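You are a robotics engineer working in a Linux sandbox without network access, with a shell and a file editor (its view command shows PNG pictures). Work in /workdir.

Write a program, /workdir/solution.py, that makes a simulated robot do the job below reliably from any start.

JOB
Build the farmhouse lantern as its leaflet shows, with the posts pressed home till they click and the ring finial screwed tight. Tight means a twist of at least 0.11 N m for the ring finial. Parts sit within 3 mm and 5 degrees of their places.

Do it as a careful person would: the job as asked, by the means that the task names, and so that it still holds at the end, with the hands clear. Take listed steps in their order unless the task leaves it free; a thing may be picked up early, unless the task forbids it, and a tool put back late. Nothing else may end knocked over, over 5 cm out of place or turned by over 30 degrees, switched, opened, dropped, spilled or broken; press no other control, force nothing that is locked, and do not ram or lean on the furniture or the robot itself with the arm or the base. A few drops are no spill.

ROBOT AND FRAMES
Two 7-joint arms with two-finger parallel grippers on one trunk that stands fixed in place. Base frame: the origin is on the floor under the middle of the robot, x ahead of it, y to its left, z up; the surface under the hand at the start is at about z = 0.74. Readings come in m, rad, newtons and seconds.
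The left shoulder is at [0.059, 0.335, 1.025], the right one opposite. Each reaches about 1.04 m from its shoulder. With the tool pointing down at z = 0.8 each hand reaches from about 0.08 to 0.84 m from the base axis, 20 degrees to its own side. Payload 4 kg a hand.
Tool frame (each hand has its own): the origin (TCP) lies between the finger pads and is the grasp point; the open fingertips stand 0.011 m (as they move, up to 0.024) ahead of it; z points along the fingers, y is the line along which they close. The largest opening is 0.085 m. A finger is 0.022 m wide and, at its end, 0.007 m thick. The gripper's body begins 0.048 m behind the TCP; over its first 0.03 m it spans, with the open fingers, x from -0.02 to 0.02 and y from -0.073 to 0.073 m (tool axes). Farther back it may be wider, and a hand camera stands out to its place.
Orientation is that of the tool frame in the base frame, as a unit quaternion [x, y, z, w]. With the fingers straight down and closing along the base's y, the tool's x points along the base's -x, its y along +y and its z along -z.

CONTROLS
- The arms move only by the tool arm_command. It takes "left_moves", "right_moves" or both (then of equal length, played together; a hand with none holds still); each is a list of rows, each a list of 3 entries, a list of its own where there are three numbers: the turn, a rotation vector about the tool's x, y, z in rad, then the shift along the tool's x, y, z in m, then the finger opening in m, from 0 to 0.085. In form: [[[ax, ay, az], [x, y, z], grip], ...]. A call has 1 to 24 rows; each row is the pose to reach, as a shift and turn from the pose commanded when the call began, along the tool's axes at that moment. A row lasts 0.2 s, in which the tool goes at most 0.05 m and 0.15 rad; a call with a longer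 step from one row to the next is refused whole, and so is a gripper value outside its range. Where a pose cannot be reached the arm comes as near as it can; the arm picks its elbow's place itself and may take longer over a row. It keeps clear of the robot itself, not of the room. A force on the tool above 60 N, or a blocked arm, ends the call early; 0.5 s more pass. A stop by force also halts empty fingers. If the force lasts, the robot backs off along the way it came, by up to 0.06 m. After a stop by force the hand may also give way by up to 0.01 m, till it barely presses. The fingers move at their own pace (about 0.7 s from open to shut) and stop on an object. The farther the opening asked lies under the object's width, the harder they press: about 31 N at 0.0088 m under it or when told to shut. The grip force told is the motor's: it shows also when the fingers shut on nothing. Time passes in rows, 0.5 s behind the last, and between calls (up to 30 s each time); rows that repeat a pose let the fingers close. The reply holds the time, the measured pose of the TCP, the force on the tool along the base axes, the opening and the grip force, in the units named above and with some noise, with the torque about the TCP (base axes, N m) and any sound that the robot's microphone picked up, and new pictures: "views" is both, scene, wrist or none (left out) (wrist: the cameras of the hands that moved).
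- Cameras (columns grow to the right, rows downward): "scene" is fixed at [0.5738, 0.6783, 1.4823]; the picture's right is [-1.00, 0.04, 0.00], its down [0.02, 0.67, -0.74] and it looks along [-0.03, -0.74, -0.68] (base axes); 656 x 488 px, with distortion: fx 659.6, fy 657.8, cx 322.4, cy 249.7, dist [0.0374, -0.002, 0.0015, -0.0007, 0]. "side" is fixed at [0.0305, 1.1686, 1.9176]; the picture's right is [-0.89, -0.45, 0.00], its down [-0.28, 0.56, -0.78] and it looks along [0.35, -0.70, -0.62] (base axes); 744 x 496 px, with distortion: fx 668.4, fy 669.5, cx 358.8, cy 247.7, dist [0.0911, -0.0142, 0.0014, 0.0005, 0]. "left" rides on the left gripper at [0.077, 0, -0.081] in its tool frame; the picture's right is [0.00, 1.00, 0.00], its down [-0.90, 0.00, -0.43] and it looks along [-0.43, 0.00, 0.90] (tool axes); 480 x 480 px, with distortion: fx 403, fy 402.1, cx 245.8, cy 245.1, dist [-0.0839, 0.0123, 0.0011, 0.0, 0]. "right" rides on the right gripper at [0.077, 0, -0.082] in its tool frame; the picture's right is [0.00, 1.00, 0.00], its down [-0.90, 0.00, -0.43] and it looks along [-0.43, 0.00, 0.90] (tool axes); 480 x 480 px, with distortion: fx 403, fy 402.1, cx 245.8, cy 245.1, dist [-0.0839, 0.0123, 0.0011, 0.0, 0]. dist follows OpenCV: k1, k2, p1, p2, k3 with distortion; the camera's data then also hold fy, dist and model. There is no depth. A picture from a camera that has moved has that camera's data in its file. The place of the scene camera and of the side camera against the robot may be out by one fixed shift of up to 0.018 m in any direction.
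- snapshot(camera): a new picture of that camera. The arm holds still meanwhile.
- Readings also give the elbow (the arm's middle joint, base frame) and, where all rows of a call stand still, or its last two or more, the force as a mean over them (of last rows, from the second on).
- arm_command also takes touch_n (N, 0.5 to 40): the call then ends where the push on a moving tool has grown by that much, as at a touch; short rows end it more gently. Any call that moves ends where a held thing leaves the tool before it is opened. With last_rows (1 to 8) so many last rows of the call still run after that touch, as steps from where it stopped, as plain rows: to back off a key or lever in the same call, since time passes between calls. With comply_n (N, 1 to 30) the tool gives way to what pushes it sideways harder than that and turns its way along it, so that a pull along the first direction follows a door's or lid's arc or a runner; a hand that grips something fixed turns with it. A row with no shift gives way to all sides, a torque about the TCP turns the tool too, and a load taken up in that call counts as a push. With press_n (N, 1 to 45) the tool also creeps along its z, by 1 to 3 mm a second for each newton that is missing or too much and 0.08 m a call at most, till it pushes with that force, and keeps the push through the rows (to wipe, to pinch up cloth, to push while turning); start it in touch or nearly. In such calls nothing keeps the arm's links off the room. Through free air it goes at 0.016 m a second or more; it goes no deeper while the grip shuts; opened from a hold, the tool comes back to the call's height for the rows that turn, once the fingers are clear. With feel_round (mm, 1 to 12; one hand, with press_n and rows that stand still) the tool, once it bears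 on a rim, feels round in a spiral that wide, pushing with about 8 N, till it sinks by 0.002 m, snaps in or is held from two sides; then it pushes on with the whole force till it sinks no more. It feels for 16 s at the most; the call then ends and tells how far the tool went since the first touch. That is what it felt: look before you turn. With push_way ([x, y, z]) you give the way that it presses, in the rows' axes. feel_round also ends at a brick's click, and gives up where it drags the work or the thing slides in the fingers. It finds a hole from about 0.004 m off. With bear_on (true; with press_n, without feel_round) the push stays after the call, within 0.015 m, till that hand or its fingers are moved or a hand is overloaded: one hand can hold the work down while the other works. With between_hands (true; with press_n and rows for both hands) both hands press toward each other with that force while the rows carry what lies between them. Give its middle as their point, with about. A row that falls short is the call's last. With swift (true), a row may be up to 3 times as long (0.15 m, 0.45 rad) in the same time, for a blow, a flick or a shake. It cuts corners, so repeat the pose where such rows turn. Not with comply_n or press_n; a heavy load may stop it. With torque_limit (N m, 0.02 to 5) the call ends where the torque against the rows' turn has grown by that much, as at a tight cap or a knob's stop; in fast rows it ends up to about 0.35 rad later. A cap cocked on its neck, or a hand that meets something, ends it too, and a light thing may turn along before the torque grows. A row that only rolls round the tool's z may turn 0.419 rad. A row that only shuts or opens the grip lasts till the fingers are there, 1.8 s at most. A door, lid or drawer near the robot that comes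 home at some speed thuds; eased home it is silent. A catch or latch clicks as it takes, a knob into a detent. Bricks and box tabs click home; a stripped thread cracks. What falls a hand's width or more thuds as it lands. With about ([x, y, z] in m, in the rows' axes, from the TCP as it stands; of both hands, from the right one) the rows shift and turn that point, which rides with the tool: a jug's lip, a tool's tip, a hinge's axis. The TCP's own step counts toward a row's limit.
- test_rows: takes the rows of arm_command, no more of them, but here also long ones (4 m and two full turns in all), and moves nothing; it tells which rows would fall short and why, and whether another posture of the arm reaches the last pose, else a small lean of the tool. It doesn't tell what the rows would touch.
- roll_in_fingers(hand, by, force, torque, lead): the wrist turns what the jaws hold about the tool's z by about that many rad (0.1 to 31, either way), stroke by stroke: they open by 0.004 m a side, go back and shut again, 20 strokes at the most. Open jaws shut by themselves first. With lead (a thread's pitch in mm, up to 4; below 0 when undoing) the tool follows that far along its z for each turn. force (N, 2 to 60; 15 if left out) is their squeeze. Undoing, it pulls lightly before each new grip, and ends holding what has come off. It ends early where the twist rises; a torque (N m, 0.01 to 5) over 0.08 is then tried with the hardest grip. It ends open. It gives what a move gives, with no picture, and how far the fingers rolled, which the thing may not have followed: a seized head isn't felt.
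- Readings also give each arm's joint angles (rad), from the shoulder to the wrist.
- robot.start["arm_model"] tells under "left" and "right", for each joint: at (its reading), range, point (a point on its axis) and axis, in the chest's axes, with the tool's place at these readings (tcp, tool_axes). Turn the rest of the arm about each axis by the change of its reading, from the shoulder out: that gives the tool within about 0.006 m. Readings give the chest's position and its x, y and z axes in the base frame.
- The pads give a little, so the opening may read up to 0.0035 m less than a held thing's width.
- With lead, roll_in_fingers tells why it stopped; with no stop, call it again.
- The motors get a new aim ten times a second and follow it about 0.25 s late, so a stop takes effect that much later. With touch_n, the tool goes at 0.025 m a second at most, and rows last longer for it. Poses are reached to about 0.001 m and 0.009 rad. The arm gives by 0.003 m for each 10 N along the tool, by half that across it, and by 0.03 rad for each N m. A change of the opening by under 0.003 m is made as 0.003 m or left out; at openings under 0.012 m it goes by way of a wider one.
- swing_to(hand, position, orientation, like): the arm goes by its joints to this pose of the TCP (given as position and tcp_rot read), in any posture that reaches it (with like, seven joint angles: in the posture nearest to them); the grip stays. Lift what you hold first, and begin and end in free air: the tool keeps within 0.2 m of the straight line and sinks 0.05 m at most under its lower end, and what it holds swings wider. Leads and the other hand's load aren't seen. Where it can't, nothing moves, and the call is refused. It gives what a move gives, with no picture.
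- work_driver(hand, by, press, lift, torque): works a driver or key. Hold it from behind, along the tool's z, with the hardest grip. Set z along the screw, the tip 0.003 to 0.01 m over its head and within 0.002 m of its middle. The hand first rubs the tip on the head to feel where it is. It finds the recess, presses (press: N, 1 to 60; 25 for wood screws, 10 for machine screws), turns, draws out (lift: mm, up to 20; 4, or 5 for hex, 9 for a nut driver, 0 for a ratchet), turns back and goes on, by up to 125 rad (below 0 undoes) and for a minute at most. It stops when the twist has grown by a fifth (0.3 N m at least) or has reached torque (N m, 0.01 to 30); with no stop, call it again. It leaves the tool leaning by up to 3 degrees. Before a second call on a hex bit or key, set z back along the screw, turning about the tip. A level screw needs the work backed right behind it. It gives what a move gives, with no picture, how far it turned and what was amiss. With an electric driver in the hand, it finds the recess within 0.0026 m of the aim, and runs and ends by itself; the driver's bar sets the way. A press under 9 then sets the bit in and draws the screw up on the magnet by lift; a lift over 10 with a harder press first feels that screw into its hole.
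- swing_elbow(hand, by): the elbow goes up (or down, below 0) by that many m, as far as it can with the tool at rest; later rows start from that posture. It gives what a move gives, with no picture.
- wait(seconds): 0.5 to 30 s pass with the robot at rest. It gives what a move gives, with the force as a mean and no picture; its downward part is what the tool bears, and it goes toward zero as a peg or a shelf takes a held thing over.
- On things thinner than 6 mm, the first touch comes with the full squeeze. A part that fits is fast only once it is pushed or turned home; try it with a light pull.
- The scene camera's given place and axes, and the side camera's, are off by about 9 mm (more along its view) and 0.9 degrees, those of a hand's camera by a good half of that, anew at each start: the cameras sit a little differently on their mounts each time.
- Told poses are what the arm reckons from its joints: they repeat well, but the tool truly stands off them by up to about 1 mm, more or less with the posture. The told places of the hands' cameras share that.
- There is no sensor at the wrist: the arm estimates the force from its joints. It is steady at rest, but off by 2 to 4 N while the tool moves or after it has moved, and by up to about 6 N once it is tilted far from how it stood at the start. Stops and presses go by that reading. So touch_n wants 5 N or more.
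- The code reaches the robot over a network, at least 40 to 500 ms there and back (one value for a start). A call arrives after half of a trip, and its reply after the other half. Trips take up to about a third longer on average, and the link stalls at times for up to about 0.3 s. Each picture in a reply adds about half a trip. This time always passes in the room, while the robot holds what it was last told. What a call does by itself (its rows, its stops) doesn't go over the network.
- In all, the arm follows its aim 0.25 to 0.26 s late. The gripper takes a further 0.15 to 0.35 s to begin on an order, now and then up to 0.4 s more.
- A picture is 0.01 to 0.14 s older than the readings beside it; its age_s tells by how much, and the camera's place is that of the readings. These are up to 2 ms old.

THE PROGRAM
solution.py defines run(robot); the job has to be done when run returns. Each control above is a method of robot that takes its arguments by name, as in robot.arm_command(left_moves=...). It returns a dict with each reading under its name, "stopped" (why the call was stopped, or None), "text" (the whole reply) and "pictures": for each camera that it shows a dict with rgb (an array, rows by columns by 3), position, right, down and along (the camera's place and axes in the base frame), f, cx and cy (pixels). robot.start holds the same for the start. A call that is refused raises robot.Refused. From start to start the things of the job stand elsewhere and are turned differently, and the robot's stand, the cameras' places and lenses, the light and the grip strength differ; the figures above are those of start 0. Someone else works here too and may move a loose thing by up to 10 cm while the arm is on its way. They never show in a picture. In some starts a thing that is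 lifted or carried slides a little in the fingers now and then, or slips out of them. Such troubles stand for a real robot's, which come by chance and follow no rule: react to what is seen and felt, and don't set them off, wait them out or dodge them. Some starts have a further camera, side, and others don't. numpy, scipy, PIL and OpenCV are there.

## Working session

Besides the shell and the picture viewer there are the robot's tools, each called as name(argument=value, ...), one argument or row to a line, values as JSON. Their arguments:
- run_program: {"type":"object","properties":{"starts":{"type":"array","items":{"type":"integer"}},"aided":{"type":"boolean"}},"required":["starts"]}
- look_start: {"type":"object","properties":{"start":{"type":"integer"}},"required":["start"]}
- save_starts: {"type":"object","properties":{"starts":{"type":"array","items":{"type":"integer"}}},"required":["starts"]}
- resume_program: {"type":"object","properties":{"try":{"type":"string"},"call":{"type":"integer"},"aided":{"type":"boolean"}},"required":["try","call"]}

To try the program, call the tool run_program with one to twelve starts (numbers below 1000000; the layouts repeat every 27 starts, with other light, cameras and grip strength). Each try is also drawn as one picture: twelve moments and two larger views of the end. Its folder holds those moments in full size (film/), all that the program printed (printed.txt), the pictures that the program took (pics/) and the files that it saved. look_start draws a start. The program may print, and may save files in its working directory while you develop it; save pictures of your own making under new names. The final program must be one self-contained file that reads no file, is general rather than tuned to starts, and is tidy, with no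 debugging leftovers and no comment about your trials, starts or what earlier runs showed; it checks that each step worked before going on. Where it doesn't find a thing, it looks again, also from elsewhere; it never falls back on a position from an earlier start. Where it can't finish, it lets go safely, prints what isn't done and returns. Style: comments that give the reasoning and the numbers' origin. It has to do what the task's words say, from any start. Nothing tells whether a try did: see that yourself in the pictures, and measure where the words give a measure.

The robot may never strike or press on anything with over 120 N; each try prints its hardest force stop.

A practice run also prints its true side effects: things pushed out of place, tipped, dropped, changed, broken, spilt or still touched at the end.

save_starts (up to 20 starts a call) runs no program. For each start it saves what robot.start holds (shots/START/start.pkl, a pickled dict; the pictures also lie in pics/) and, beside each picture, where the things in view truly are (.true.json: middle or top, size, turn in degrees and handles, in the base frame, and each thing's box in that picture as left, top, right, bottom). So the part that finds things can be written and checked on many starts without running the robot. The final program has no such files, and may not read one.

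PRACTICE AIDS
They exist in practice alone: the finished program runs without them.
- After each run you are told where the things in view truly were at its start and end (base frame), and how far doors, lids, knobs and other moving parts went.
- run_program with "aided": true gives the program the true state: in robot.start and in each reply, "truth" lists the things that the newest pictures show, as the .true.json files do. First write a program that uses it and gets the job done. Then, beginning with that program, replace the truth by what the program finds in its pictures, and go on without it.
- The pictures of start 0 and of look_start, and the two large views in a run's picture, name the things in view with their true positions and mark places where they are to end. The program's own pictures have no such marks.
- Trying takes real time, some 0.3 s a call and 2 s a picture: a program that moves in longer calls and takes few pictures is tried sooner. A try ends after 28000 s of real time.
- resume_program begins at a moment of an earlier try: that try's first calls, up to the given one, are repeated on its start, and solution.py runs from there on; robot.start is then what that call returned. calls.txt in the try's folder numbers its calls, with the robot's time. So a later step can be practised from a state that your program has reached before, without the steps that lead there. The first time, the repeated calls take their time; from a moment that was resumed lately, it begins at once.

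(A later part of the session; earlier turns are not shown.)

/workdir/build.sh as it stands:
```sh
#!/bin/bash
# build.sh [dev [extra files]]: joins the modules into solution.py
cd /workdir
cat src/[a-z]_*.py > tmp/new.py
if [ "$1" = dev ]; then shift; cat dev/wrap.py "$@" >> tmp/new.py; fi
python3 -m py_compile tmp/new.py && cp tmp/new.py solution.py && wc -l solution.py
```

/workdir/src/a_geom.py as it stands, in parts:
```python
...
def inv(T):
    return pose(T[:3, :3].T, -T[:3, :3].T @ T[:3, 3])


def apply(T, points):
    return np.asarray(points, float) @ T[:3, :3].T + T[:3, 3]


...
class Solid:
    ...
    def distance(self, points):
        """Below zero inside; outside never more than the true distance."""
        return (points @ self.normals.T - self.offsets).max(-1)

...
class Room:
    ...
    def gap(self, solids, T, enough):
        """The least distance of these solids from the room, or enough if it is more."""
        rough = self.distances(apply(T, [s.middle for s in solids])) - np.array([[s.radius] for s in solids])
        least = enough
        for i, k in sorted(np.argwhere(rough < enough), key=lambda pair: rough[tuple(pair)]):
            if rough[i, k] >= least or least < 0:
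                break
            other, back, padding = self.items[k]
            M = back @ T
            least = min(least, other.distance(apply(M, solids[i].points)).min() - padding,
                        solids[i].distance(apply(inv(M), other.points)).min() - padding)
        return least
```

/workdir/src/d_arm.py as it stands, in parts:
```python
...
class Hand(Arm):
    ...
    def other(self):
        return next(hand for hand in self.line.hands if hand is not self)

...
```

```bash
cd /workdir; cat src/h_align.py src/i_work.py
```

```text
# ------------------------------------------------------------------------------------------
# Measuring a part against the lantern
# ------------------------------------------------------------------------------------------

class Seat:
    """Where a part belongs: at an offset from the part that carries it."""

    def __init__(self, kind, anchor, offset):
        self.kind, self.anchor, self.offset = kind, anchor, offset

    @property
    def T(self):
        return self.anchor.T @ self.offset

    def error(self, T):
        """A part's pose, counted from this seat."""
        return inv(self.kind.nearest(self.T, T)) @ T


class Gauge:
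    """Fits a part and the lantern together to the pictures of both hands. Each camera then
    measures the one against the other, so that errors in its own pose all but cancel, and the
    second camera supplies the depth that the first one lacks."""

    def __init__(self, scene, seat, part, chain):
        self.scene, self.seat, self.part = scene, seat, part
        self.base = Unknown(scene.levelled(scene.base.T), [0.1 * DEG, 0.1 * DEG, 2 * DEG], [3 * MM, 3 * MM, 1.5 * MM])
        self.chains = {scene.base: [self.base]}
        for other in scene.fitted(POST, FRAME, seat.anchor.kind):
            if other is not part:
                play = other.kind.play
                sigmas = [0.1 * DEG, 0.1 * DEG, play / (50 * MM)], [play, play, 0.3 * MM]
                self.chains[other] = [self.base, other.local, Unknown(np.eye(4), *sigmas)]
        self.seat_chain = self.chains[seat.anchor] + [seat.offset]
        self.chains[part] = chain or self.seat_chain + [Unknown(np.eye(4), 3 * DEG, 3 * MM)]

    def sights(self, views, only=None):
        """The sights of each part. The first view's told pose sets the frame."""
        eyes = [backwards(views[0].chain)] + [backwards(shaken(view, 0.15 * DEG, 1.2 * MM)) for view in views[1:]]
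        bodies = {part: Body(part.kind.shape.solids, product(self.chains.get(part, [part.T]))) for part in self.scene.parts}
        return {part: [Sight(view, part.kind.shape, eye + chain, [body for p, body in bodies.items() if p is not part])
                       for view, eye in zip(views, eyes)]
                for part, chain in self.chains.items() if only is None or part in only}

    def doubt(self, views):
        """How well these views would tell the part's feet from where they have to go."""
        shown = self.sights(views, [self.part, self.seat.anchor] + self.scene.fitted(POST))
        return doubt(sum(shown.values(), []), backwards(self.seat_chain) + self.chains[self.part], self.part.kind.feet)

    def measure(self, views, reaches):
        """Fit, and tell how well the part and the lantern agree with the pictures."""
        shown = self.sights(views)
        fit(sum(shown.values(), []), reaches)
        own = shown.pop(self.part)
        self.agreement, self.lantern = agreement(own), agreement(sum(shown.values(), []))
        return self

    def slides(self, views):
        """Poses in the hand, after a slide between the pads, that fit better than their neighbours."""
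        tool, *grip = self.chains[self.part]
        local, down = product(grip), unit(-tool[2, :3] * [1, 0, 1])
        slid = Unknown(np.eye(4), 1, 1)
        self.chains[self.part] = [tool, slid, local]
        sights = self.sights(views, [self.part])[self.part]
        self.chains[self.part] = [tool, *grip]
        steps, scores = np.arange(-8, 36) * MM, []
        for step in steps:
            slid.T = shift(step * down)
            scores.append(agreement(sights, 1.5))
        best = steps[np.argmax(scores)]
        return [shift(best * down) @ local] if abs(best) > 1.5 * MM else []

    def adopt(self):
        """Take the result over into the scene."""
        self.scene.base.local = self.base.T
        for part, chain in self.chains.items():
            if part.host is self.scene.base:
                part.local = upright([*product(chain[1:])[:2, 3], part.local[2, 3]], yaw_of(product(chain[1:])))
        self.part.local = product(self.chains[self.part][1 if self.part.host else 0:])


# ------------------------------------------------------------------------------------------
# Getting about, looking round, taking and leaving parts
# ------------------------------------------------------------------------------------------

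TOUCH = 6   # N; the force estimate wanders by up to 4 N in a move


class Worker:
    """Both hands and what they know of the table."""

    def __init__(self, robot):
        self.line = Robot(robot)
        self.hands = self.left, self.right = self.line.hands
        self.scene = Scene(table_height=0.74)

    # -- moving --

    def space(self, hand, others=None, opening=None):
        """The room of a hand. others stands for the other arm, if that is not to be taken as it is."""
        load = hand.load and Body(hand.load.kind.shape.solids, hand.load.local)
        bodies = self.scene.obstacles(hand.load) + (hand.other.bodies(20 * MM) if others is None else others)
        return Space(hand, Room(bodies), hand.opening if opening is None else opening, load)

    def get_clear(self, hand):
        """Draw a hand out of a tight place: straight up with a load, else as best it goes."""
        space = self.space(hand, others=[])
        if space.gap(hand.T, hand.joints) > CLEAR - 5 * MM:
            return
        back = -hand.T[:3, 2]
        pivot = apply(hand.load.T, hand.load.kind.feet.mean(0)) if hand.load else None
        ways = [space.way_out(hand.T, hand.joints, direction, pivot, worst=-np.inf)
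                for direction in ([Z] if hand.load else [back, Z, unit(back + Z)])]
        way = max(filter(None, ways), key=lambda way: way.gap, default=None)
        hand.play(way.tools[1:] if way else [raised(hand.T, k * 10 * MM) for k in range(1, 9)])

    def travel(self, hand, tool, joints, make_room=True):
        """Bring a hand to a pose in the clear, parking the other one if that is in the way."""
        self.get_clear(hand)
        route = self.space(hand).route(hand.joints, joints)
        if route is None and make_room:
            self.park(hand.other)
            route = self.space(hand).route(hand.joints, joints)
        if route is None:
            raise Mishap(f"the {hand.name} hand has no clear way")
        if len(route) == 1 and np.abs(joints - hand.joints).max() < 0.25:
            hand.glide(tool)
            return
        for via in route[:-1]:
            hand.swing_to(hand.forward(via)[1][0], via)
        hand.swing_to(tool, joints)

    def park(self, hand):
        if np.abs(hand.joints - hand.parked).max() > 0.1:
            self.travel(hand, hand.forward(hand.parked)[1][0], hand.parked, make_room=False)

    @staticmethod
    def reachable(hand, tools, costs):
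        """Those of the poses that a hand reaches, with their joint angles and whole cost, cheapest first."""
        joints, strains = hand.postures(np.array(tools)[:, None])
        costs = strains + costs + 0.15 * np.abs(joints[:, 0] - hand.joints).max(1)
        return [(costs[k], tools[k], joints[k, 0]) for k in np.argsort(costs) if np.isfinite(costs[k])]

    # -- looking round --

    def see(self, target, distance=0.45, yaw=0, lean=25, hand=None):
        """A view of a point from about this side, by default with the free hand on its side; [] if there is none."""
        hand = hand or (self.left if target[1] > self.scene.board[1, 3] + 0.05 else self.right)
        hand = hand.other if hand.load else hand
        changes = np.array([(d, y, n) for d in (0, 1, 2) for y in (-2, -1, 0, 1, 2) for n in (-1, 0, 1, 2)])
        tools = [hand.aimed(target, distance + 0.05 * d, (yaw + 20 * y) * DEG, (lean + 10 * n) * DEG) for d, y, n in changes]
        space = self.space(hand, others=[], opening=WIDE_OPEN)
        for _, tool, joints in self.reachable(hand, tools, (changes ** 2).sum(1)):
            if space.gap(tool, joints) >= CLEAR:
                self.get_clear(hand)
                hand.grip(WIDE_OPEN)
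                self.travel(hand, tool, joints)
                return [hand.look()]
        return []

    def sweeps(self, near=None):
        """Views of the table, a few at a time, each lot from other sides than the last. The cameras
        take in 0.5 m from a height of 0.45 m."""
        if near is not None:
            yield self.see(np.array([*near[:2], self.scene.board[2, 3]]), 0.4)
        for x, yaw, lean in ((0, 0, 25), (-0.12, 40, 35), (0.08, -40, 45)):
            yield sum((self.see(apply(self.scene.board, (x, y, 0)), 0.45, yaw, lean) for y in (-0.32, -0.05, 0.25)), [])

    def find_base(self, views):
        scene = self.scene
        found = scene.seek(BASE, views, but=[p for p in scene.parts if scene.base in (p, p.host)])
        if found and scene.base is None:
            scene.base = Part(BASE, found[0])
            scene.parts.append(scene.base)
        elif found:
            scene.base.local = scene.levelled(found[0])
        return bool(found)

    def survey(self):
        """Find the base, calibrate the cameras on it, and find the other parts."""
        scene = self.scene
        views = [hand.view(hand.lens) for hand in self.hands]
        wide = next((lot for lot in self.sweeps() if self.find_base(lot)), None)
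        if wide is None:
            raise Mishap("the base is not to be seen")
        for hand in self.hands[::-1]:
            for yaw, lean in ((-70, 55), (20, 10)):
                views += self.see(scene.base.T[:3, 3], 0.33, hand.side * yaw, lean, hand)
        if scene.calibrate(wide + views) < 0.5:
            raise Mishap("the views of the base disagree")
        scene.find_board(wide + views)
        scene.take_stock(wide)
        self.search()
        scene.stands = [Body(STANDS[p.kind], p.T) for p in scene.loose() if p.kind in STANDS and tilt_of(p.T) < 5 * DEG]

    def search(self, near=None):
        """Look for the missing parts, from more and more sides."""
        views = []
        sweeps = self.sweeps(near)
        while self.scene.missing() and (lot := next(sweeps, None)) is not None:
            views += lot
            self.scene.take_stock(views, fallen=True)
        self.scene.wary = bool(self.scene.missing())

    def lose(self, part, why):
        """Strike a part from the scene, to be looked for again."""
        self.scene.parts.remove(part)
        self.scene.last_seen = part.middle
        if part.host in self.hands:
            part.host.load = None
        raise Mishap(why)

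    def check_on(self, part, view):
        """Bring a loose part's pose up to date, and make sure that the others in view lie as they did."""
        scene = self.scene
        T, edges = scene.refine(part.kind, part.T, [view], [part], spread=2.5 * MM)
        if edges < 0.55 and verdict(scene.scans([view], part.kind, part), part.kind.shape, T)[0] < 0.4:
            self.lose(part, f"the {part.kind.name} is no longer where it was")
        part.local = T
        for other in scene.loose():
            if other is not part and scene.gone(other, view):
                self.lose(other, f"the {other.kind.name} is no longer where it was")

    # -- taking --

    def approach(self, plan):
        self.get_clear(plan.hand)
        plan.hand.grip(plan.take.opening)
        self.travel(plan.hand, plan.take.back.tools[-1], plan.take.back.joints)

    def take(self, plan):
        """Close in on a part, looking again on the way, since someone may move it. Then lift it."""
        hand, part, grasp = plan.hand, plan.part, plan.grasp
        part.local = plan.take.T

        def tool():
            return hand.eased(part.kind.nearest(part.T, plan.take.T) @ grasp.T, part.T[:3, 3], 3 * DEG)

        for back in (42 * MM, 0, 0):
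            self.check_on(part, hand.look())
            if apart(hand.T, backed(tool(), back))[0] > 1 * MM and hand.glide(backed(tool(), back), step=5 * MM, touch_n=TOUCH + 2):
                self.lose(part, f"the fingers met something on the way to the {part.kind.name}")
        hand.grip(0.0)
        if not grasp.width - 3.5 * MM < hand.opening < grasp.width + 3 * MM:
            hand.grip(plan.take.opening)
            self.lose(part, f"the fingers didn't shut on the {part.kind.name}")
        # The pads have centred and squared the part; along them it stays where it was.
        off = to_six(inv(hand.T) @ part.kind.nearest(part.T, plan.take.T) @ grasp.T)
        part.host, part.local, part.width = hand, from_six(off * [0, 1, 0, 1, 0, 1]) @ inv(grasp.T), hand.opening
        hand.load = part
        self.get_clear(hand)

    # -- setting in --

    def viewpoint(self, plan, seat, ways):
        """Where the free hand sees best how the part meets its seat, out of the way of these moves."""
        hand, observer, kind = plan.hand, plan.hand.other, seat.kind
        passing = [body for way in ways for T in way.tools[::6] + way.tools[-1:]
                   for body in hand.limbs(way.joints, T, plan.leave.opening, 20 * MM)]
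        passing += [Body(kind.shape.solids, T @ inv(plan.grasp.T)) for T in plan.leave.up.tools[::5]]
        space = self.space(observer, passing, WIDE_OPEN)
        over = raised(plan.leave.T, kind.entry - kind.early + 3 * MM)
        target, held = apply(over, kind.feet.mean(0)), over @ plan.grasp.T
        screens = hand.limbs(plan.leave.up.joints, held, plan.grasp.width)
        own = View(hand.lens, [held, hand.mount], [Body(finger_solids(int(plan.grasp.width / MM)), held)])
        gauge = Gauge(self.scene, seat, plan.part, [held, Unknown(np.eye(4), *self.SLIP), inv(plan.grasp.T)])
        tools = [observer.aimed(target, distance, yaw * DEG, lean * DEG)
                 for distance in (0.2, 0.27, 0.35) for yaw in range(-120, 121, 20) for lean in (55, 75, 95)]
        best, least = None, np.inf
        for cost, tool, joints in self.reachable(observer, [observer.T] + tools, np.r_[-0.5, np.zeros(len(tools))]):
            if cost < min(least - 2, 6) and space.gap(tool, joints) >= CLEAR:
                side = View(observer.lens, [tool, observer.mount], screens + [Body(finger_solids(85), tool)])
                cost += gauge.doubt([own, side]) / (0.03 * MM)
                if cost < least:
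                    best, least = (tool, joints), cost
        return best

    def watch(self, plan, seat, ways):
        """Post the free hand beside the seat. False if it can't stand anywhere."""
        observer = plan.hand.other
        viewpoint = self.viewpoint(plan, seat, ways)
        if viewpoint is None:
            self.park(observer)
        elif apart(viewpoint[0], observer.T)[0] > 2 * MM:
            self.get_clear(observer)
            observer.grip(WIDE_OPEN)
            self.travel(observer, *viewpoint)
        return viewpoint is not None

    SLIP = [1 * DEG, 4 * DEG, 1 * DEG], [3 * MM, 0.6 * MM, 4 * MM]   # the pads leave three ways to slide

    def align(self, part, seat):
        """Measure how a held part sits in the fingers, and where its seat is."""
        hand = part.host
        views = [hand.look(), hand.other.look()]

        def gauge(local, reach):
            chain = [views[0].chain[0], Unknown(np.eye(4), *self.SLIP), local]
            return Gauge(self.scene, seat, part, chain).measure(views, np.geomspace(reach, 1.5, 7))

        best = gauge(part.local, 7)
        if best.lantern < 0.45:
            self.scene.base_in_doubt = True
            raise Mishap("the lantern is no longer where it was")
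        # Long edges look the same after a slide along them, so try the slides one by one.
        for local in best.slides(views):
            best = max(best, gauge(local, 5), key=lambda gauge: gauge.agreement)
        if best.agreement < 0.3:
            raise Mishap(f"the {part.kind.name} isn't in the fingers as it was")
        best.adopt()

    def holding(self, part, seat, height):
        """The tool pose that holds a part so high over its seat."""
        goal = raised(part.kind.nearest(seat.T, part.T), height)
        return part.host.eased(goal @ inv(part.local), apply(goal, part.kind.feet.mean(0)), 20 * DEG)

    def height(self, part, seat):
        return seat.error(part.T)[2, 3]

    def lower(self, part, seat, start, end, step, aside=(0, 0, 0)):
        """Move a held part down along its seat's axis. True if it touched something."""
        heights = np.linspace(start, end, max(int(abs(start - end) / step + 0.9), 1) + 1)[1:]
        return part.host.play([shift(aside) @ self.holding(part, seat, h) for h in heights], touch_n=TOUCH)

    def sink(self, part, seat, aside):
        """Lower a part from just over the rim till it touches. True if that was at the seat."""
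        kind = part.kind
        stops = np.array([kind.entry + 2 * MM, kind.entry - 3 * MM, 3 * MM, -4 * MM])
        stops = np.maximum(stops, kind.early) if kind.early else stops
        for start, end, step in zip(stops, stops[1:], (1 * MM, 5 * MM, 1 * MM)):
            if start > end and self.lower(part, seat, start, end, step, aside * (start > kind.entry)):
                break
        return self.height(part, seat) < kind.early + 2.4 * MM

    def insert(self, part, seat):
        """Each entry meets the rim with its own chance error, so a second one from a hair to the
        side mostly goes in where the first didn't."""
        hand, over = part.host, part.kind.entry + 4 * MM
        self.align(part, seat)
        hand.glide(self.holding(part, seat, self.height(part, seat)), step=5 * MM)
        stops = np.linspace(self.height(part, seat), over, 4)
        for start, end in zip(stops, stops[1:]):
            if self.lower(part, seat, start, end, 5 * MM):
                raise Mishap(f"the {part.kind.name} met something over its seat")
        for attempt in range(8):
            if attempt % 2 == 0:
                self.align(part, seat)
            aside = 0.15 * MM * attempt * level(2.4 * attempt)
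            hand.glide(shift(aside) @ self.holding(part, seat, over - 2 * MM), step=2 * MM)
            if self.sink(part, seat, aside):
                return
            self.lower(part, seat, self.height(part, seat), over, 5 * MM)
        raise Mishap(f"the {part.kind.name} doesn't go in")

    def let_go(self, hand, opening):
        """Open, and draw back along the fingers."""
        hand.load.pass_to(None)
        hand.load = None
        hand.grip(opening)
        self.get_clear(hand)

    def confirm(self, part, seat, hand):
        """Look whether a part that was let go sits right, and count it as fitted if so."""
        part.local = part.kind.nearest(seat.T, part.T)
        seat = Seat(seat.kind, seat.anchor, inv(seat.anchor.T) @ part.local)
        gauge = Gauge(self.scene, seat, part, None).measure([hand.look(), hand.other.look()], np.geomspace(6, 1.5, 7))
        if gauge.agreement < 0.35:
            self.lose(part, f"the {part.kind.name} isn't at its seat")
        gauge.adopt()
        error = seat.error(part.T)
        if norm(error[:3, 3]) > 2.8 * MM or norm(rotvec(error)) > 4.5 * DEG:
            raise Mishap(f"the {part.kind.name} doesn't sit right")
        offset = np.clip(error[:3, 3], -part.kind.play, part.kind.play) * [1, 1, 0]
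        part.host, part.local = self.scene.base, inv(self.scene.base.T) @ seat.T @ upright(offset, yaw_of(error))
```

```bash
cd /workdir; cat src/j_job.py dev/wrap.py dev/mock.py dev/lay.py dev/h.py dev/rl.py dev/m2.py
```

```text
# ------------------------------------------------------------------------------------------
# The leaflet's steps
# ------------------------------------------------------------------------------------------

class Unfinished(Exception):
    """A step has failed too often."""


class Builder(Worker):
    TRIES = 6

    def persist(self, what, step, *arguments):
        """Do a step; after a mishap put things in order and try again."""
        for attempt in range(self.TRIES):
            try:
                if attempt:
                    self.recover()
                result = step(*arguments)
                print(f"done: {what}")
                return result
            except Mishap as mishap:
                print(f"{what}: {mishap}")
        raise Unfinished(what)

    def recover(self):
        scene = self.scene
        for hand in self.hands:
            if hand.load and hand.opening < hand.load.width - 4.5 * MM:
                scene.last_seen = hand.load.middle
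                scene.parts.remove(hand.load)
                hand.load = None
        scene.wary = scene.base is None or bool(scene.missing())
        for hand in self.hands:
            self.get_clear(hand)
        if scene.base is not None:
            self.search(scene.last_seen)

    def bring(self, seat):
        """Fetch a part and hold it over its seat, with the other hand looking on."""
        kind = seat.kind
        goal, straight = raised(seat.T, kind.early), kind.entry - kind.early + 3 * MM
        held = [hand for hand in self.hands if hand.load]
        if held:
            plan = self.plan
        else:
            plan = self.plan = self.scene.loose(kind) and best_plan(self.scene, self.hands, self.scene.loose(kind), [goal], straight)
            if not plan:
                raise Mishap(f"no {kind.name} lies where a hand can take it")
            self.approach(plan)
            self.watch(plan, seat, [plan.take.back, plan.take.up, plan.leave.up, plan.leave.back])
            self.take(plan)
        self.travel(plan.hand, plan.leave.up.tools[-1], plan.leave.up.joints)
        if np.abs(plan.hand.other.joints - plan.hand.other.parked).max() < 0.1:
            self.watch(plan, seat, [plan.leave.up, plan.leave.back])
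        return plan

    def install(self, seat):
        plan = self.bring(seat)
        self.insert(plan.part, seat)
        self.let_go(plan.hand, plan.leave.opening)
        self.confirm(plan.part, seat, plan.hand)
        return plan.part

    def press_home(self, post, clicks):
        """A post slides in the fingers before its catch takes, so push on its dowel with shut fingers."""
        top = apply(post.T, (POST_LENGTH + 11) * MM * Z)
        turns = np.array([(yaw, lean) for yaw in range(-90, 91, 15) for lean in (0, 7, 14, 21)])
        tools = [backed(tool_pose(top + 3 * MM * Z, yaw * DEG, lean * DEG), fingertip(0)) for yaw, lean in turns]
        choices = [(cost + 2 * (hand is not self.plan.hand), tool, joints, hand) for hand in self.hands
                   for cost, tool, joints in self.reachable(hand, tools, (turns[:, 1] / 15) ** 2)]
        for _, tool, joints, hand in sorted(choices, key=lambda choice: choice[0]):
            way = self.space(hand, [], 0.0).way_out(tool, joints, Z)
            if way:
                break
        else:
            raise Mishap("no hand reaches the post's top")
        hand.grip(0.0)
        self.travel(hand, way.tools[-1], way.joints)
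        hand.glide(tool, step=5 * MM, touch_n=TOUCH)
        hand.glide(raised(tool, -8 * MM), step=1 * MM, touch_n=TOUCH)
        for force in (26, 38):
            if self.line.clicks == clicks:
                hand.play([hand.aim] * 8, press_n=force, push_way=(-hand.T[2, :3]).tolist())
        hand.play(way.tools)
        if self.line.clicks == clicks:
            raise Mishap("the post doesn't click")

    def fit_part(self, what, kind, anchor, offset):
        return self.persist(what, self.install, Seat(kind, anchor, offset))

    def build(self):
        self.persist("finding the parts", self.survey)
        base = self.scene.base
        holder = self.fit_part("candle holder", HOLDER, base, shift(-12 * MM * Z))
        self.fit_part("wreath", WREATH, holder, shift(12 * MM * Z))
        self.fit_part("candle", CANDLE, holder, shift(3.5 * MM * Z))
        # Far ones first, so that no hand has to reach over what stands already.
        for number, (x, y) in enumerate(CORNERS, 1):
            clicks = self.line.clicks
            post = self.fit_part(f"post {number}", POST, base, shift(x * MM, y * MM, 0))
            self.persist(f"pressing post {number} home", self.press_home, post, clicks)
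        for number, side in enumerate((0, -90, 90, 180), 1):
            self.fit_part(f"panel {number}", PANEL, base, turn(side * DEG * Z) @ shift(PITCH * MM * X))
        frame = self.fit_part("top frame", FRAME, base, shift(POST_LENGTH * MM * Z))
        roof = self.fit_part("roof", ROOF, frame, shift(4 * MM * Z))
        self.fit_part("disc", DISC, roof, shift(CHIMNEY_TOP * MM * Z))


def run(robot):
    builder = Builder(robot)
    try:
        builder.build()
    except Unfinished as step:
        print(f"Not done: {step} and the steps after it.")


# ---- development wrapper: records replies, logs inner results ----
import pickle as _pk, time as _tm, traceback as _tb, builtins as _bi
np.set_printoptions(precision=2, suppress=True, linewidth=200)
_LOG = []; _STATE = {'t': 0, 'n': 0, 'truth': {}, 'pic': 0}
def _six(T): s = to_six(T); return np.r_[s[:3] / DEG, s[3:] / MM]
_LINES = []
def print(*a):
    line = ' '.join([f"[{_STATE['n']} {_STATE['t']:.0f}s]"] + [str(x) for x in a]); _LINES.append(line)
    if _STATE.get('echo'): _bi.print(line)
_TRUE = {'base':'lantern base','candle holder':'candle holder','wreath':'boxwood candle ring','candle':'pillar candle','post':'corner post','panel':'cross panel','top frame':'top frame','roof':'lantern roof','disc':'roof disc','ring finial':'ring finial'}
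def _vs(kind, T):
    L = _STATE['truth'].get(_TRUE[kind.name])
    if not L: return ''
    c = apply(T, kind.shape.middle); t = min(L, key=lambda t: norm(np.array(t['centre']) - c))
    return f"vs truth {np.round((c - t['centre']) * 1000, 1)} tilt {tilt_of(T) / DEG:.1f}/{t['tilt']}"
class _Rec:
    def __init__(s, robot):
        s._r = robot; s.start = robot.start; s.Refused = robot.Refused; s._keep('start', {}, robot.start)
    def _keep(s, name, kw, r):
        _STATE['t'] = r.get('t', _STATE['t'])
        if 'truth' in r:
            t = r['truth']; t = t['things'] if isinstance(t, dict) else t; seen = {}
            for k in t: seen.setdefault(k['name'], []).append(k)
            _STATE['truth'] = seen
        c = dict(r)
        c['pictures'] = {n: {**p, 'rgb': None} for n, p in (r.get('pictures') or {}).items()}
        _LOG.append((name, kw, c))
    def __getattr__(s, name):
        def f(**kw):
            _STATE['n'] += 1
            try: r = getattr(s._r, name)(**kw)
            except s.Refused as e:
                _LOG.append((name, kw, str(e))); raise
            s._keep(name, kw, r)
            odd = [l for l in r['text'].split('\n') if l.startswith('heard') or 'reach' in l]
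            if r.get('stopped') or odd:
                h = kw.get('hand') or ('left' if 'left_moves' in kw else 'right')
                print('    ', name, h, (r.get('stopped') or '')[:50], odd or '', 'F', r.get(h + '_force'))
            return r
        return f
def _after(cls, name, say):
    old = getattr(cls, name)
    def new(self, *a, **k):
        t = _tm.process_time(); r = old(self, *a, **k); m = say(self, r, _tm.process_time() - t, *a, **k)
        if m: print('    ', name, m)
        return r
    setattr(cls, name, new)
def _desc(T): return f"lean {angle_between(T[:3,2],-Z)/DEG:.0f} cam {heading(T[:3,0])/DEG:.0f} at {T[:3,3]}"
_after(Scene, 'calibrate', lambda s, r, t, v: f"{r:.2f} {_vs(BASE, s.base.T)} yaw {yaw_of(s.base.T)/DEG:.2f}")
_after(Scene, 'seek', lambda s, r, t, kind, *a, **k: f"{kind.name} {len(r)} {t:.1f}s " + '; '.join(_vs(kind, T) for T in r))
_after(Scene, 'refine', lambda s, r, t, kind, T, v, but=(), spread=None: spread and f"{kind.name} edges {r[1]:.2f} colour {np.round(verdict(s.scans(v, kind, *but), kind.shape, r[0]), 2)} moved {_six(inv(T) @ r[0])} {_vs(kind, r[0])}")
_after(Gauge, 'measure', lambda s, r, t, v, re: f"{s.part.kind.name} agree {s.agreement:.2f} lantern {s.lantern:.2f} own {_six(s.chains[s.part][-2 if s.part.host else -1].T)} base {_six(inv(s.scene.base.T) @ s.base.T)} {t:.1f}s")
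def _feet(p, seat):
    G = p.kind.nearest(seat.T, p.T); d = (apply(p.T, p.kind.feet) - apply(G, p.kind.feet)) * 1000
    return f"feet {d[np.argmax(norm(d[:, :2]))]} turn {rotvec(inv(G) @ p.T) / DEG}"
_after(Worker, 'align', lambda s, r, t, p, seat, **k: _feet(p, seat) + ' ' + _vs(p.kind, p.T))
_after(Worker, 'sink', lambda s, r, t, p, seat, a: f"{r} " + _feet(p, seat))
_after(Gauge, 'slides', lambda s, r, t, v: r and f"{_six(r[0] @ inv(s.part.local))} {t:.1f}s")
_after(Worker, 'viewpoint', lambda s, r, t, plan, *a: f"{plan.hand.other.name} {_desc(r[0]) if r else None} {t:.1f}s")
_after(Worker, 'approach', lambda s, r, t, plan: f"{plan.hand.name} take {_desc(plan.take.back.tools[0])} | leave {_desc(plan.leave.back.tools[0])}")
_after(Worker, 'take', lambda s, r, t, plan: f"width {plan.part.width * 1000:.1f} in hand {_six(plan.part.local @ plan.grasp.T)}")
_after(Hand, 'swing_to', lambda s, r, t, T, q: (np.abs(s.joints - q).max() > 0.25 or apart(s.T, T)[0] > 0.003) and f"{s.name} posture off {s.joints - q} pose {_six(inv(T) @ s.T)}")
_run = run
def run(robot):
    try: _run(_Rec(robot))
    except Exception: _LINES.append(_tb.format_exc()); _bi.print(_tb.format_exc()[-200:])
    finally:
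        if not _STATE.get('offline'):
            _pk.dump(_LOG, open('log.pkl', 'wb')); open('log.txt', 'w').write('\n'.join(_LINES) + '\n')
            _bi.print('mishaps', sum('     ' not in l and 'done:' not in l for l in _LINES), '|', _LINES[-1][:100])
exec(open('/workdir/dev/lay.py').read())
import copy,traceback
class Mock:
    """Kinematics only."""
    class Refused(Exception): pass
    def __init__(s):
        s.start=START;s.state={k:v for k,v in START.items() if k!='pictures'};s.t=0;s.swings=0;s.width={}
    def bind(s,W): s.W=W;s.H={h.name:h for h in W.hands};s.cmd={n:h.T for n,h in s.H.items()}
    def put(s,n,T,q):
        s.cmd[n]=T;s.state=dict(s.state);s.state.update({n+'_position':T[:3,3].copy(),n+'_tcp_rot':Rotation.from_matrix(T[:3,:3]).as_quat(),n+'_joint angles':q,'text':'','stopped':None})
    def swing_to(s,hand,position,orientation,like):
        s.t+=2+2*np.abs(np.array(like)-s.H[hand].joints).max();s.swings+=1
        s.put(hand,pose(Rotation.from_quat(orientation).as_matrix(),position),np.array(like));return s.state
    def arm_command(s,**kw):
        n='left' if 'left_moves' in kw else 'right';rows=kw[n+'_moves'];h=s.H[n];q=h.joints;T0=T=s.cmd[n];s.t+=0.6+0.2*len(rows)
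        for r,p,g in rows:
            N=T0@from_six(np.r_[r,p]);d,a=apart(T,N);T=N
            if d>0.05 or a>(0.419 if norm(np.array(r)[:2])<1e-3 else 0.15): print('   ROW TOO LONG',d,a,[f.name for f in traceback.extract_stack()[-5:-1]])
            f=h.following(T,q)
            if f is None: s.short=getattr(s,'short',0)+1;s.where=[f.name for f in traceback.extract_stack()[-5:-1]]
            else: q=f
        s.put(n,T,q);s.state[n+'_opening']=max(g,s.width.get(n,0))
        if 'press_n' in kw: s.state['text']='heard: snap'
        return s.state
def mocked(k):
    M=Mock();W=Builder(M);M.bind(W);W.scene=world(k);W.survey=lambda:None;W.M=M
    W.check_on=lambda part,view:M.width.__setitem__(W.plan.hand.name,W.plan.grasp.width)
    W.align=lambda *a,**k:None
    for h in W.hands:
        h.look=lambda:None
        h.swing_to(h.forward(h.parked)[1][0],h.parked)
    def sink(part,seat,aside):
        W.lower(part,seat,W.height(part,seat),part.kind.early,5*MM);M.width.clear();return True
    def confirm(part,seat,hand): part.host,part.local=W.scene.base,inv(W.scene.base.T)@seat.T
    W.sink=sink;W.confirm=confirm;W.search=lambda *a:None;W.TRIES=1
    return W
if __name__=='__main__':
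    import builtins
    verbose=len(sys.argv)>2
    def print(*a):
        if verbose or not str(a[0]).startswith('done'): builtins.print(*a)
    D=[];_d=Gauge.doubt
    def dd(s,v): D.append(_d(s,v));return D[-1]
    Gauge.doubt=dd
    for k in eval(sys.argv[1]):
        W=mocked(k);t=time.time();old=W.viewpoint
        def vp(plan,seat,ways):
            t=time.time();r=old(plan,seat,ways)
            if verbose or r is None and len(ways)<4: print('   view',seat.kind.name,plan.hand.name,desc(plan.leave.back.tools[0]),'|',r and desc(r[0]),r and np.round(apply(r[0]@plan.hand.other.mount,[0,0,0])-seat.T[:3,3],2),round(time.time()-t,1),'doubts',np.round(np.percentile(D or [0],[0,50,100])*1000,2),len(D));D.clear()
            return r
        W.viewpoint=vp
        try: W.build()
        except Unfinished as e: print('UNFINISHED',e)
        print('layout',k,'t',round(W.M.t),'swings',W.M.swings,'short rows',getattr(W.M,'short',0),getattr(W.M,'where',''),'cpu',round(time.time()-t))
exec(open('/workdir/dev/h.py').read())
LAY=pickle.load(open('/workdir/dev/layouts.pkl','rb'))
KINDS={k.name:k for k in (BASE,HOLDER,WREATH,CANDLE,POST,PANEL,FRAME,ROOF,DISC,FINIAL)}
def world(k):
    """A scene from the true places (tilts other than the finial's are left out)."""
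    L=LAY[k];sc=Scene(0.74);sc.wary=False
    B=np.array(L['roof disc'][0]['centre'])+[0.105,-0.118,0];sc.board=shift(B[0]+0.02,B[1],0.749)
    sc.base=Part(BASE,shift(B[0],B[1],0.773));sc.parts.append(sc.base)
    for kind,n in KIT:
        for i in range(n):
            t=L[TRUE[kind.name]][min(i,len(L[TRUE[kind.name]])-1)]
            if kind is POST: T=shift(B[0]-0.085+0.065*i,B[1]+0.19,0.765)
            elif kind is PANEL: T=shift(B[0]-0.085+0.065*i,B[1]+0.32,0.749)
            else:
                rest=kind.rests[1] if t['tilt']>60 else np.eye(4)
                T=upright(t['centre'],t['yaw']*DEG)@rest@shift(-kind.shape.middle)
                if t['tilt']>60 or t['tilt']<1: T=sc.resting(kind,T)
            sc.parts.append(Part(kind,T))
            if kind in STANDS: sc.stands.append(Body(STANDS[kind],T))
    return sc
def desc(T):
    return f"lean {angle_between(T[:3,2],-Z)/DEG:.0f} camyaw {heading(T[:3,0])/DEG:.0f}"
START=pickle.load(open('/workdir/shots/0/start.pkl','rb'))
import sys,pickle,glob,time
import numpy as np
np.set_printoptions(precision=3,suppress=True,linewidth=170)
for _f in sorted(glob.glob('/workdir/src/[a-z]_*.py')): exec(compile(open(_f).read(),_f,'exec'),globals())
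from PIL import Image
def six(T): s=to_six(T); return np.r_[s[:3]/DEG,s[3:]/MM]
def draw(view,sights,scale=2,crop=None,gamma=0.8,rgb=None):
    im=(255*((view.picture['rgb'] if rgb is None else rgb)/255.)**gamma).astype(np.uint8)
    im=cv2.resize(im,None,fx=scale,fy=scale,interpolation=cv2.INTER_CUBIC)
    pts=[]
    for s in sights:
        if s.view is not view or not len(s.samples): continue
        s.measure(2.2)
        for a,o,c in zip(s.at,s.offset,s.clear):
            col=(0,255,0) if abs(o)<1.2 and c>0.25 else (255,0,0)
            cv2.circle(im,tuple(np.round(((a+0.5)*scale-0.5)*16).astype(int)),12,col,-1,cv2.LINE_AA,4)
        pts.append(s.at)
    if crop=='auto' and pts:
        p=np.vstack(pts);lo=np.maximum(p.min(0)-12,0).astype(int);hi=(p.max(0)+12).astype(int);crop=(lo[0],lo[1],hi[0],hi[1])
    if crop and crop!='auto': im=im[crop[1]*scale:crop[3]*scale,crop[0]*scale:crop[2]*scale]
    return im
def save(ims,cols=None,path='/workdir/tmp/a.png',maxw=1900):
    cols=cols or len(ims); rows=[]
    for k in range(0,len(ims),cols):
        r=ims[k:k+cols];H=max(o.shape[0] for o in r)
        rows.append(np.hstack([np.pad(o,((0,H-o.shape[0]+2),(0,2),(0,0))) for o in r]))
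    W=max(r.shape[1] for r in rows)
    M=np.vstack([np.pad(r,((0,0),(0,W-r.shape[1]),(0,0))) for r in rows])
    f=min(1,maxw/M.shape[1],1500/M.shape[0])
    if f<1: M=cv2.resize(M,None,fx=f,fy=f,interpolation=cv2.INTER_AREA)
    Image.fromarray(M).save(path)
class Still:
    Refused=RuntimeError
    def __init__(s,start): s.start=start
TRUE={'base':'lantern base','candle holder':'candle holder','wreath':'boxwood candle ring','candle':'pillar candle','post':'corner post','panel':'cross panel','top frame':'top frame','roof':'lantern roof','disc':'roof disc','ring finial':'ring finial'}
def versus(kind,T,truth):
    c=apply(T,kind.shape.middle);L=[t for t in truth if t['name']==TRUE[kind.name]]
    if not L: return 'no truth'
    t=min(L,key=lambda t:norm(np.array(t['centre'])-c))
    return f"{kind.name:13s} d {np.round((c-t['centre'])*1000,1)} tilt {tilt_of(T)/DEG:.1f}/{t['tilt']} yaw {wrap(yaw_of(T)/DEG-t['yaw'],90) if kind.turns else 0:.1f}"
import pickle,sys,numpy as np,cv2
def load(run):
    L=pickle.load(open(f'/workdir/runs/{run}/log.pkl','rb'))
    for i,(n,kw,r) in enumerate(L):
        if isinstance(r,dict):
            for c,p in r['pictures'].items():
                im=cv2.imread(f'/workdir/runs/{run}/pics/{i:03d}_{c}.png')
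                p['rgb']=None if im is None else im[...,::-1].copy()
    return L
if __name__=='__main__':
    L=pickle.load(open(f'/workdir/runs/{sys.argv[1]}/log.pkl','rb'))
    for i in range(int(sys.argv[2]),min(len(L),int(sys.argv[3])+1)):
        n,kw,r=L[i]
        if isinstance(r,str): print(i,n,'REFUSED',r);continue
        if n=='snapshot': print(i,n,kw['camera']);continue
        h=kw.get('hand') or ('left' if 'left_moves' in kw else 'right');rows=kw.get(h+'_moves')
        print(i,n[:5],h[0],len(rows) if rows else '',np.round(np.array(rows[-1][1])*1000,1) if rows else '',np.round(np.degrees(rows[-1][0]),1) if rows else '',{k:v for k,v in kw.items() if k in('touch_n','press_n','torque_limit')} or '',r['t'],r[h+'_position'],r[h+'_tcp_rot'],'F',r[h+'_force'],'M',r[h+'_moment'],r[h+'_opening'],'STOP' if r['stopped'] else '')
import sys;sys.argv=['x'];__name__='m'
exec(open('/workdir/dev/mock.py').read())
W=mocked(0)
try: W.build()
except Unfinished: pass
p=W.plan;h=p.hand;sp=W.space(h)
print(h.joints,p.leave.up.joints,sp.gap(h.T,h.joints),sp.gap(p.leave.up.tools[-1],p.leave.up.joints),W.space(h,[]).gap(h.T,h.joints),W.space(h,[]).gap(p.leave.up.tools[-1],p.leave.up.joints))
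print(h.forward(h.joints)[0],h.other.forward(h.other.joints)[0],h.other.T[:3,3])
a,b=h.joints,p.leave.up.joints
pl,tools=h.forward(np.linspace(a,b,12))
for P,T in zip(pl,tools): print(T[:3,3],np.round(np.array(sp.gaps(T,P,0.2))*1000))
def why(a,b):
    pl,tools=h.forward(np.linspace(a,b,30));return np.round(min(sp.gaps(T,P,0.2)[1] for P,T in zip(pl,tools))*1000),sp.free(a,b,0.015)
for l in [(0, -up, 0, bend, 0, 0, 0) for up, bend in ((0.15, 0.08), (0.35, 0.1), (0.6, 0.2), (0.5, 0.6))]:
    print(l,why(a,a+l),why(a+l,b+l),why(b+l,b),why(a+l,b))
```

```bash
cd /workdir; python3 - <<'E'
import re
p='src/a_geom.py';s=open(p).read()
s=s.replace("""            least = min(least, other.distance(apply(M, solids[i].points)).min() - padding,
                        solids[i].distance(apply(inv(M), other.points)).min() - padding)
""","""            close = min(other.distance(apply(M, solids[i].points)).min(), solids[i].distance(apply(inv(M), other.points)).min())
            least = min(least, max(close - padding, rough[i, k]))
""")
open(p,'w').write(s)
E
timeout 550 python3 dev/mock.py "[0]" v 2>&1 | tail -50
```

```text
done: finding the parts
   view candle holder right lean 0 camyaw 30 | lean 10 camyaw 15 [-0.24  0.49  0.43] 0.1 doubts [0.08 0.09 0.1 ] 4
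   view candle holder right lean 0 camyaw 30 | lean 10 camyaw 15 [-0.24  0.49  0.43] 0.1 doubts [0.08 0.09 0.1 ] 4
done: candle holder
   view wreath right lean 0 camyaw -0 | lean 75 camyaw -20 [-0.14  0.05  0.15] 0.2 doubts [0.11 0.14 0.63] 9
   view wreath right lean 0 camyaw -0 | lean 75 camyaw -20 [-0.14  0.05  0.15] 0.2 doubts [0.11 0.14 0.63] 9
done: wreath
   view candle right lean 14 camyaw 30 | lean 55 camyaw -20 [-0.16  0.06  0.33] 0.1 doubts [0.2  0.22 0.24] 5
done: candle
   view post left lean 14 camyaw -0 | lean 75 camyaw 20 [-0.19 -0.07  0.18] 0.2 doubts [0.14 0.15 0.16] 8
done: post 1
done: pressing post 1 home
   view post left lean 30 camyaw 0 | lean 75 camyaw 40 [-0.16 -0.13  0.18] 0.2 doubts [0.18 0.21 0.21] 5
done: post 2
done: pressing post 2 home
   view post left lean 0 camyaw -0 | lean 55 camyaw 40 [-0.1  -0.09  0.24] 0.4 doubts [0.12 0.13 0.16] 11
done: post 3
done: pressing post 3 home
   view post left lean 14 camyaw -0 | lean 75 camyaw 40 [-0.12 -0.1   0.13] 0.5 doubts [0.13 0.14 0.16] 9
done: post 4
done: pressing post 4 home
   view panel right lean 30 camyaw 90 | lean 10 camyaw 15 [-0.29  0.49  0.42] 0.1 doubts [5.55 5.55 5.55] 1
   view panel right lean 30 camyaw 90 | lean 75 camyaw -40 [-0.16  0.13  0.31] 1.1 doubts [0.2  0.24 5.55] 18
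done: panel 1
   view panel left lean 30 camyaw -0 | lean 55 camyaw 80 [-0.03 -0.17  0.44] 0.4 doubts [0.26 0.28 0.32] 6
done: panel 2
   view panel left lean 14 camyaw -0 | lean 75 camyaw 60 [-0.1  -0.18  0.31] 1.0 doubts [0.22 0.26 0.41] 16
done: panel 3
   view panel left lean 22 camyaw -90 | lean 75 camyaw 60 [-0.1  -0.18  0.31] 1.3 doubts [0.24 0.32 0.71] 20
done: panel 4
   view top frame right lean 14 camyaw -0 | lean 75 camyaw -60 [-0.1   0.18  0.19] 1.4 doubts [0.22 0.28 0.32] 22
done: top frame
   view roof right lean 7 camyaw -0 | lean 75 camyaw -60 [-0.1   0.18  0.19] 0.4 doubts [0.08 0.08 0.09] 5
done: roof
   view disc left lean 14 camyaw -30 | lean 75 camyaw 60 [-0.1  -0.18  0.2 ] 0.9 doubts [0.17 0.18 0.21] 13
done: disc
layout 0 t 602 swings 75 short rows 11 ['take', 'glide', 'play', 'call'] cpu 20
```

```bash
cd /workdir; (OMP_NUM_THREADS=1 timeout 560 python3 dev/mock.py "range(1,14)" > tmp/m1.txt 2>&1 &) ; OMP_NUM_THREADS=1 timeout 560 python3 dev/mock.py "range(14,27)" > tmp/m2.txt 2>&1; sleep 15; cat tmp/m1.txt tmp/m2.txt
```

```text
layout 1 t 527 swings 57 short rows 14 ['take', 'glide', 'play', 'call'] cpu 18
layout 2 t 571 swings 69 short rows 0  cpu 17
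layout 3 t 531 swings 56 short rows 0  cpu 17
layout 4 t 592 swings 71 short rows 11 ['take', 'glide', 'play', 'call'] cpu 18
layout 5 t 536 swings 59 short rows 14 ['take', 'glide', 'play', 'call'] cpu 18
layout 6 t 530 swings 56 short rows 0  cpu 18
layout 7 t 608 swings 79 short rows 0  cpu 17
layout 8 t 595 swings 73 short rows 11 ['take', 'glide', 'play', 'call'] cpu 19
layout 9 t 533 swings 56 short rows 0  cpu 18
layout 10 t 537 swings 58 short rows 0  cpu 19
layout 11 t 534 swings 57 short rows 0  cpu 19
layout 12 t 530 swings 58 short rows 14 ['take', 'glide', 'play', 'call'] cpu 19
layout 13 t 565 swings 65 short rows 11 ['take', 'glide', 'play', 'call'] cpu 19
layout 14 t 597 swings 73 short rows 19 ['take', 'glide', 'play', 'call'] cpu 20
layout 15 t 596 swings 73 short rows 11 ['take', 'glide', 'play', 'call'] cpu 18
layout 16 t 546 swings 62 short rows 14 ['take', 'glide', 'play', 'call'] cpu 18
layout 17 t 579 swings 69 short rows 0  cpu 16
layout 18 t 523 swings 56 short rows 0  cpu 18
layout 19 t 534 swings 62 short rows 0  cpu 19
layout 20 t 529 swings 56 short rows 0  cpu 17
layout 21 t 535 swings 57 short rows 0  cpu 18
layout 22 t 595 swings 72 short rows 11 ['take', 'glide', 'play', 'call'] cpu 20
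layout 23 t 595 swings 73 short rows 11 ['take', 'glide', 'play', 'call'] cpu 21
layout 24 t 531 swings 61 short rows 0  cpu 20
layout 25 t 568 swings 66 short rows 0  cpu 17
layout 26 t 603 swings 74 short rows 11 ['take', 'glide', 'play', 'call'] cpu 19
```

```bash
cd /workdir; ./build.sh dev
```

```text
2067 solution.py
```

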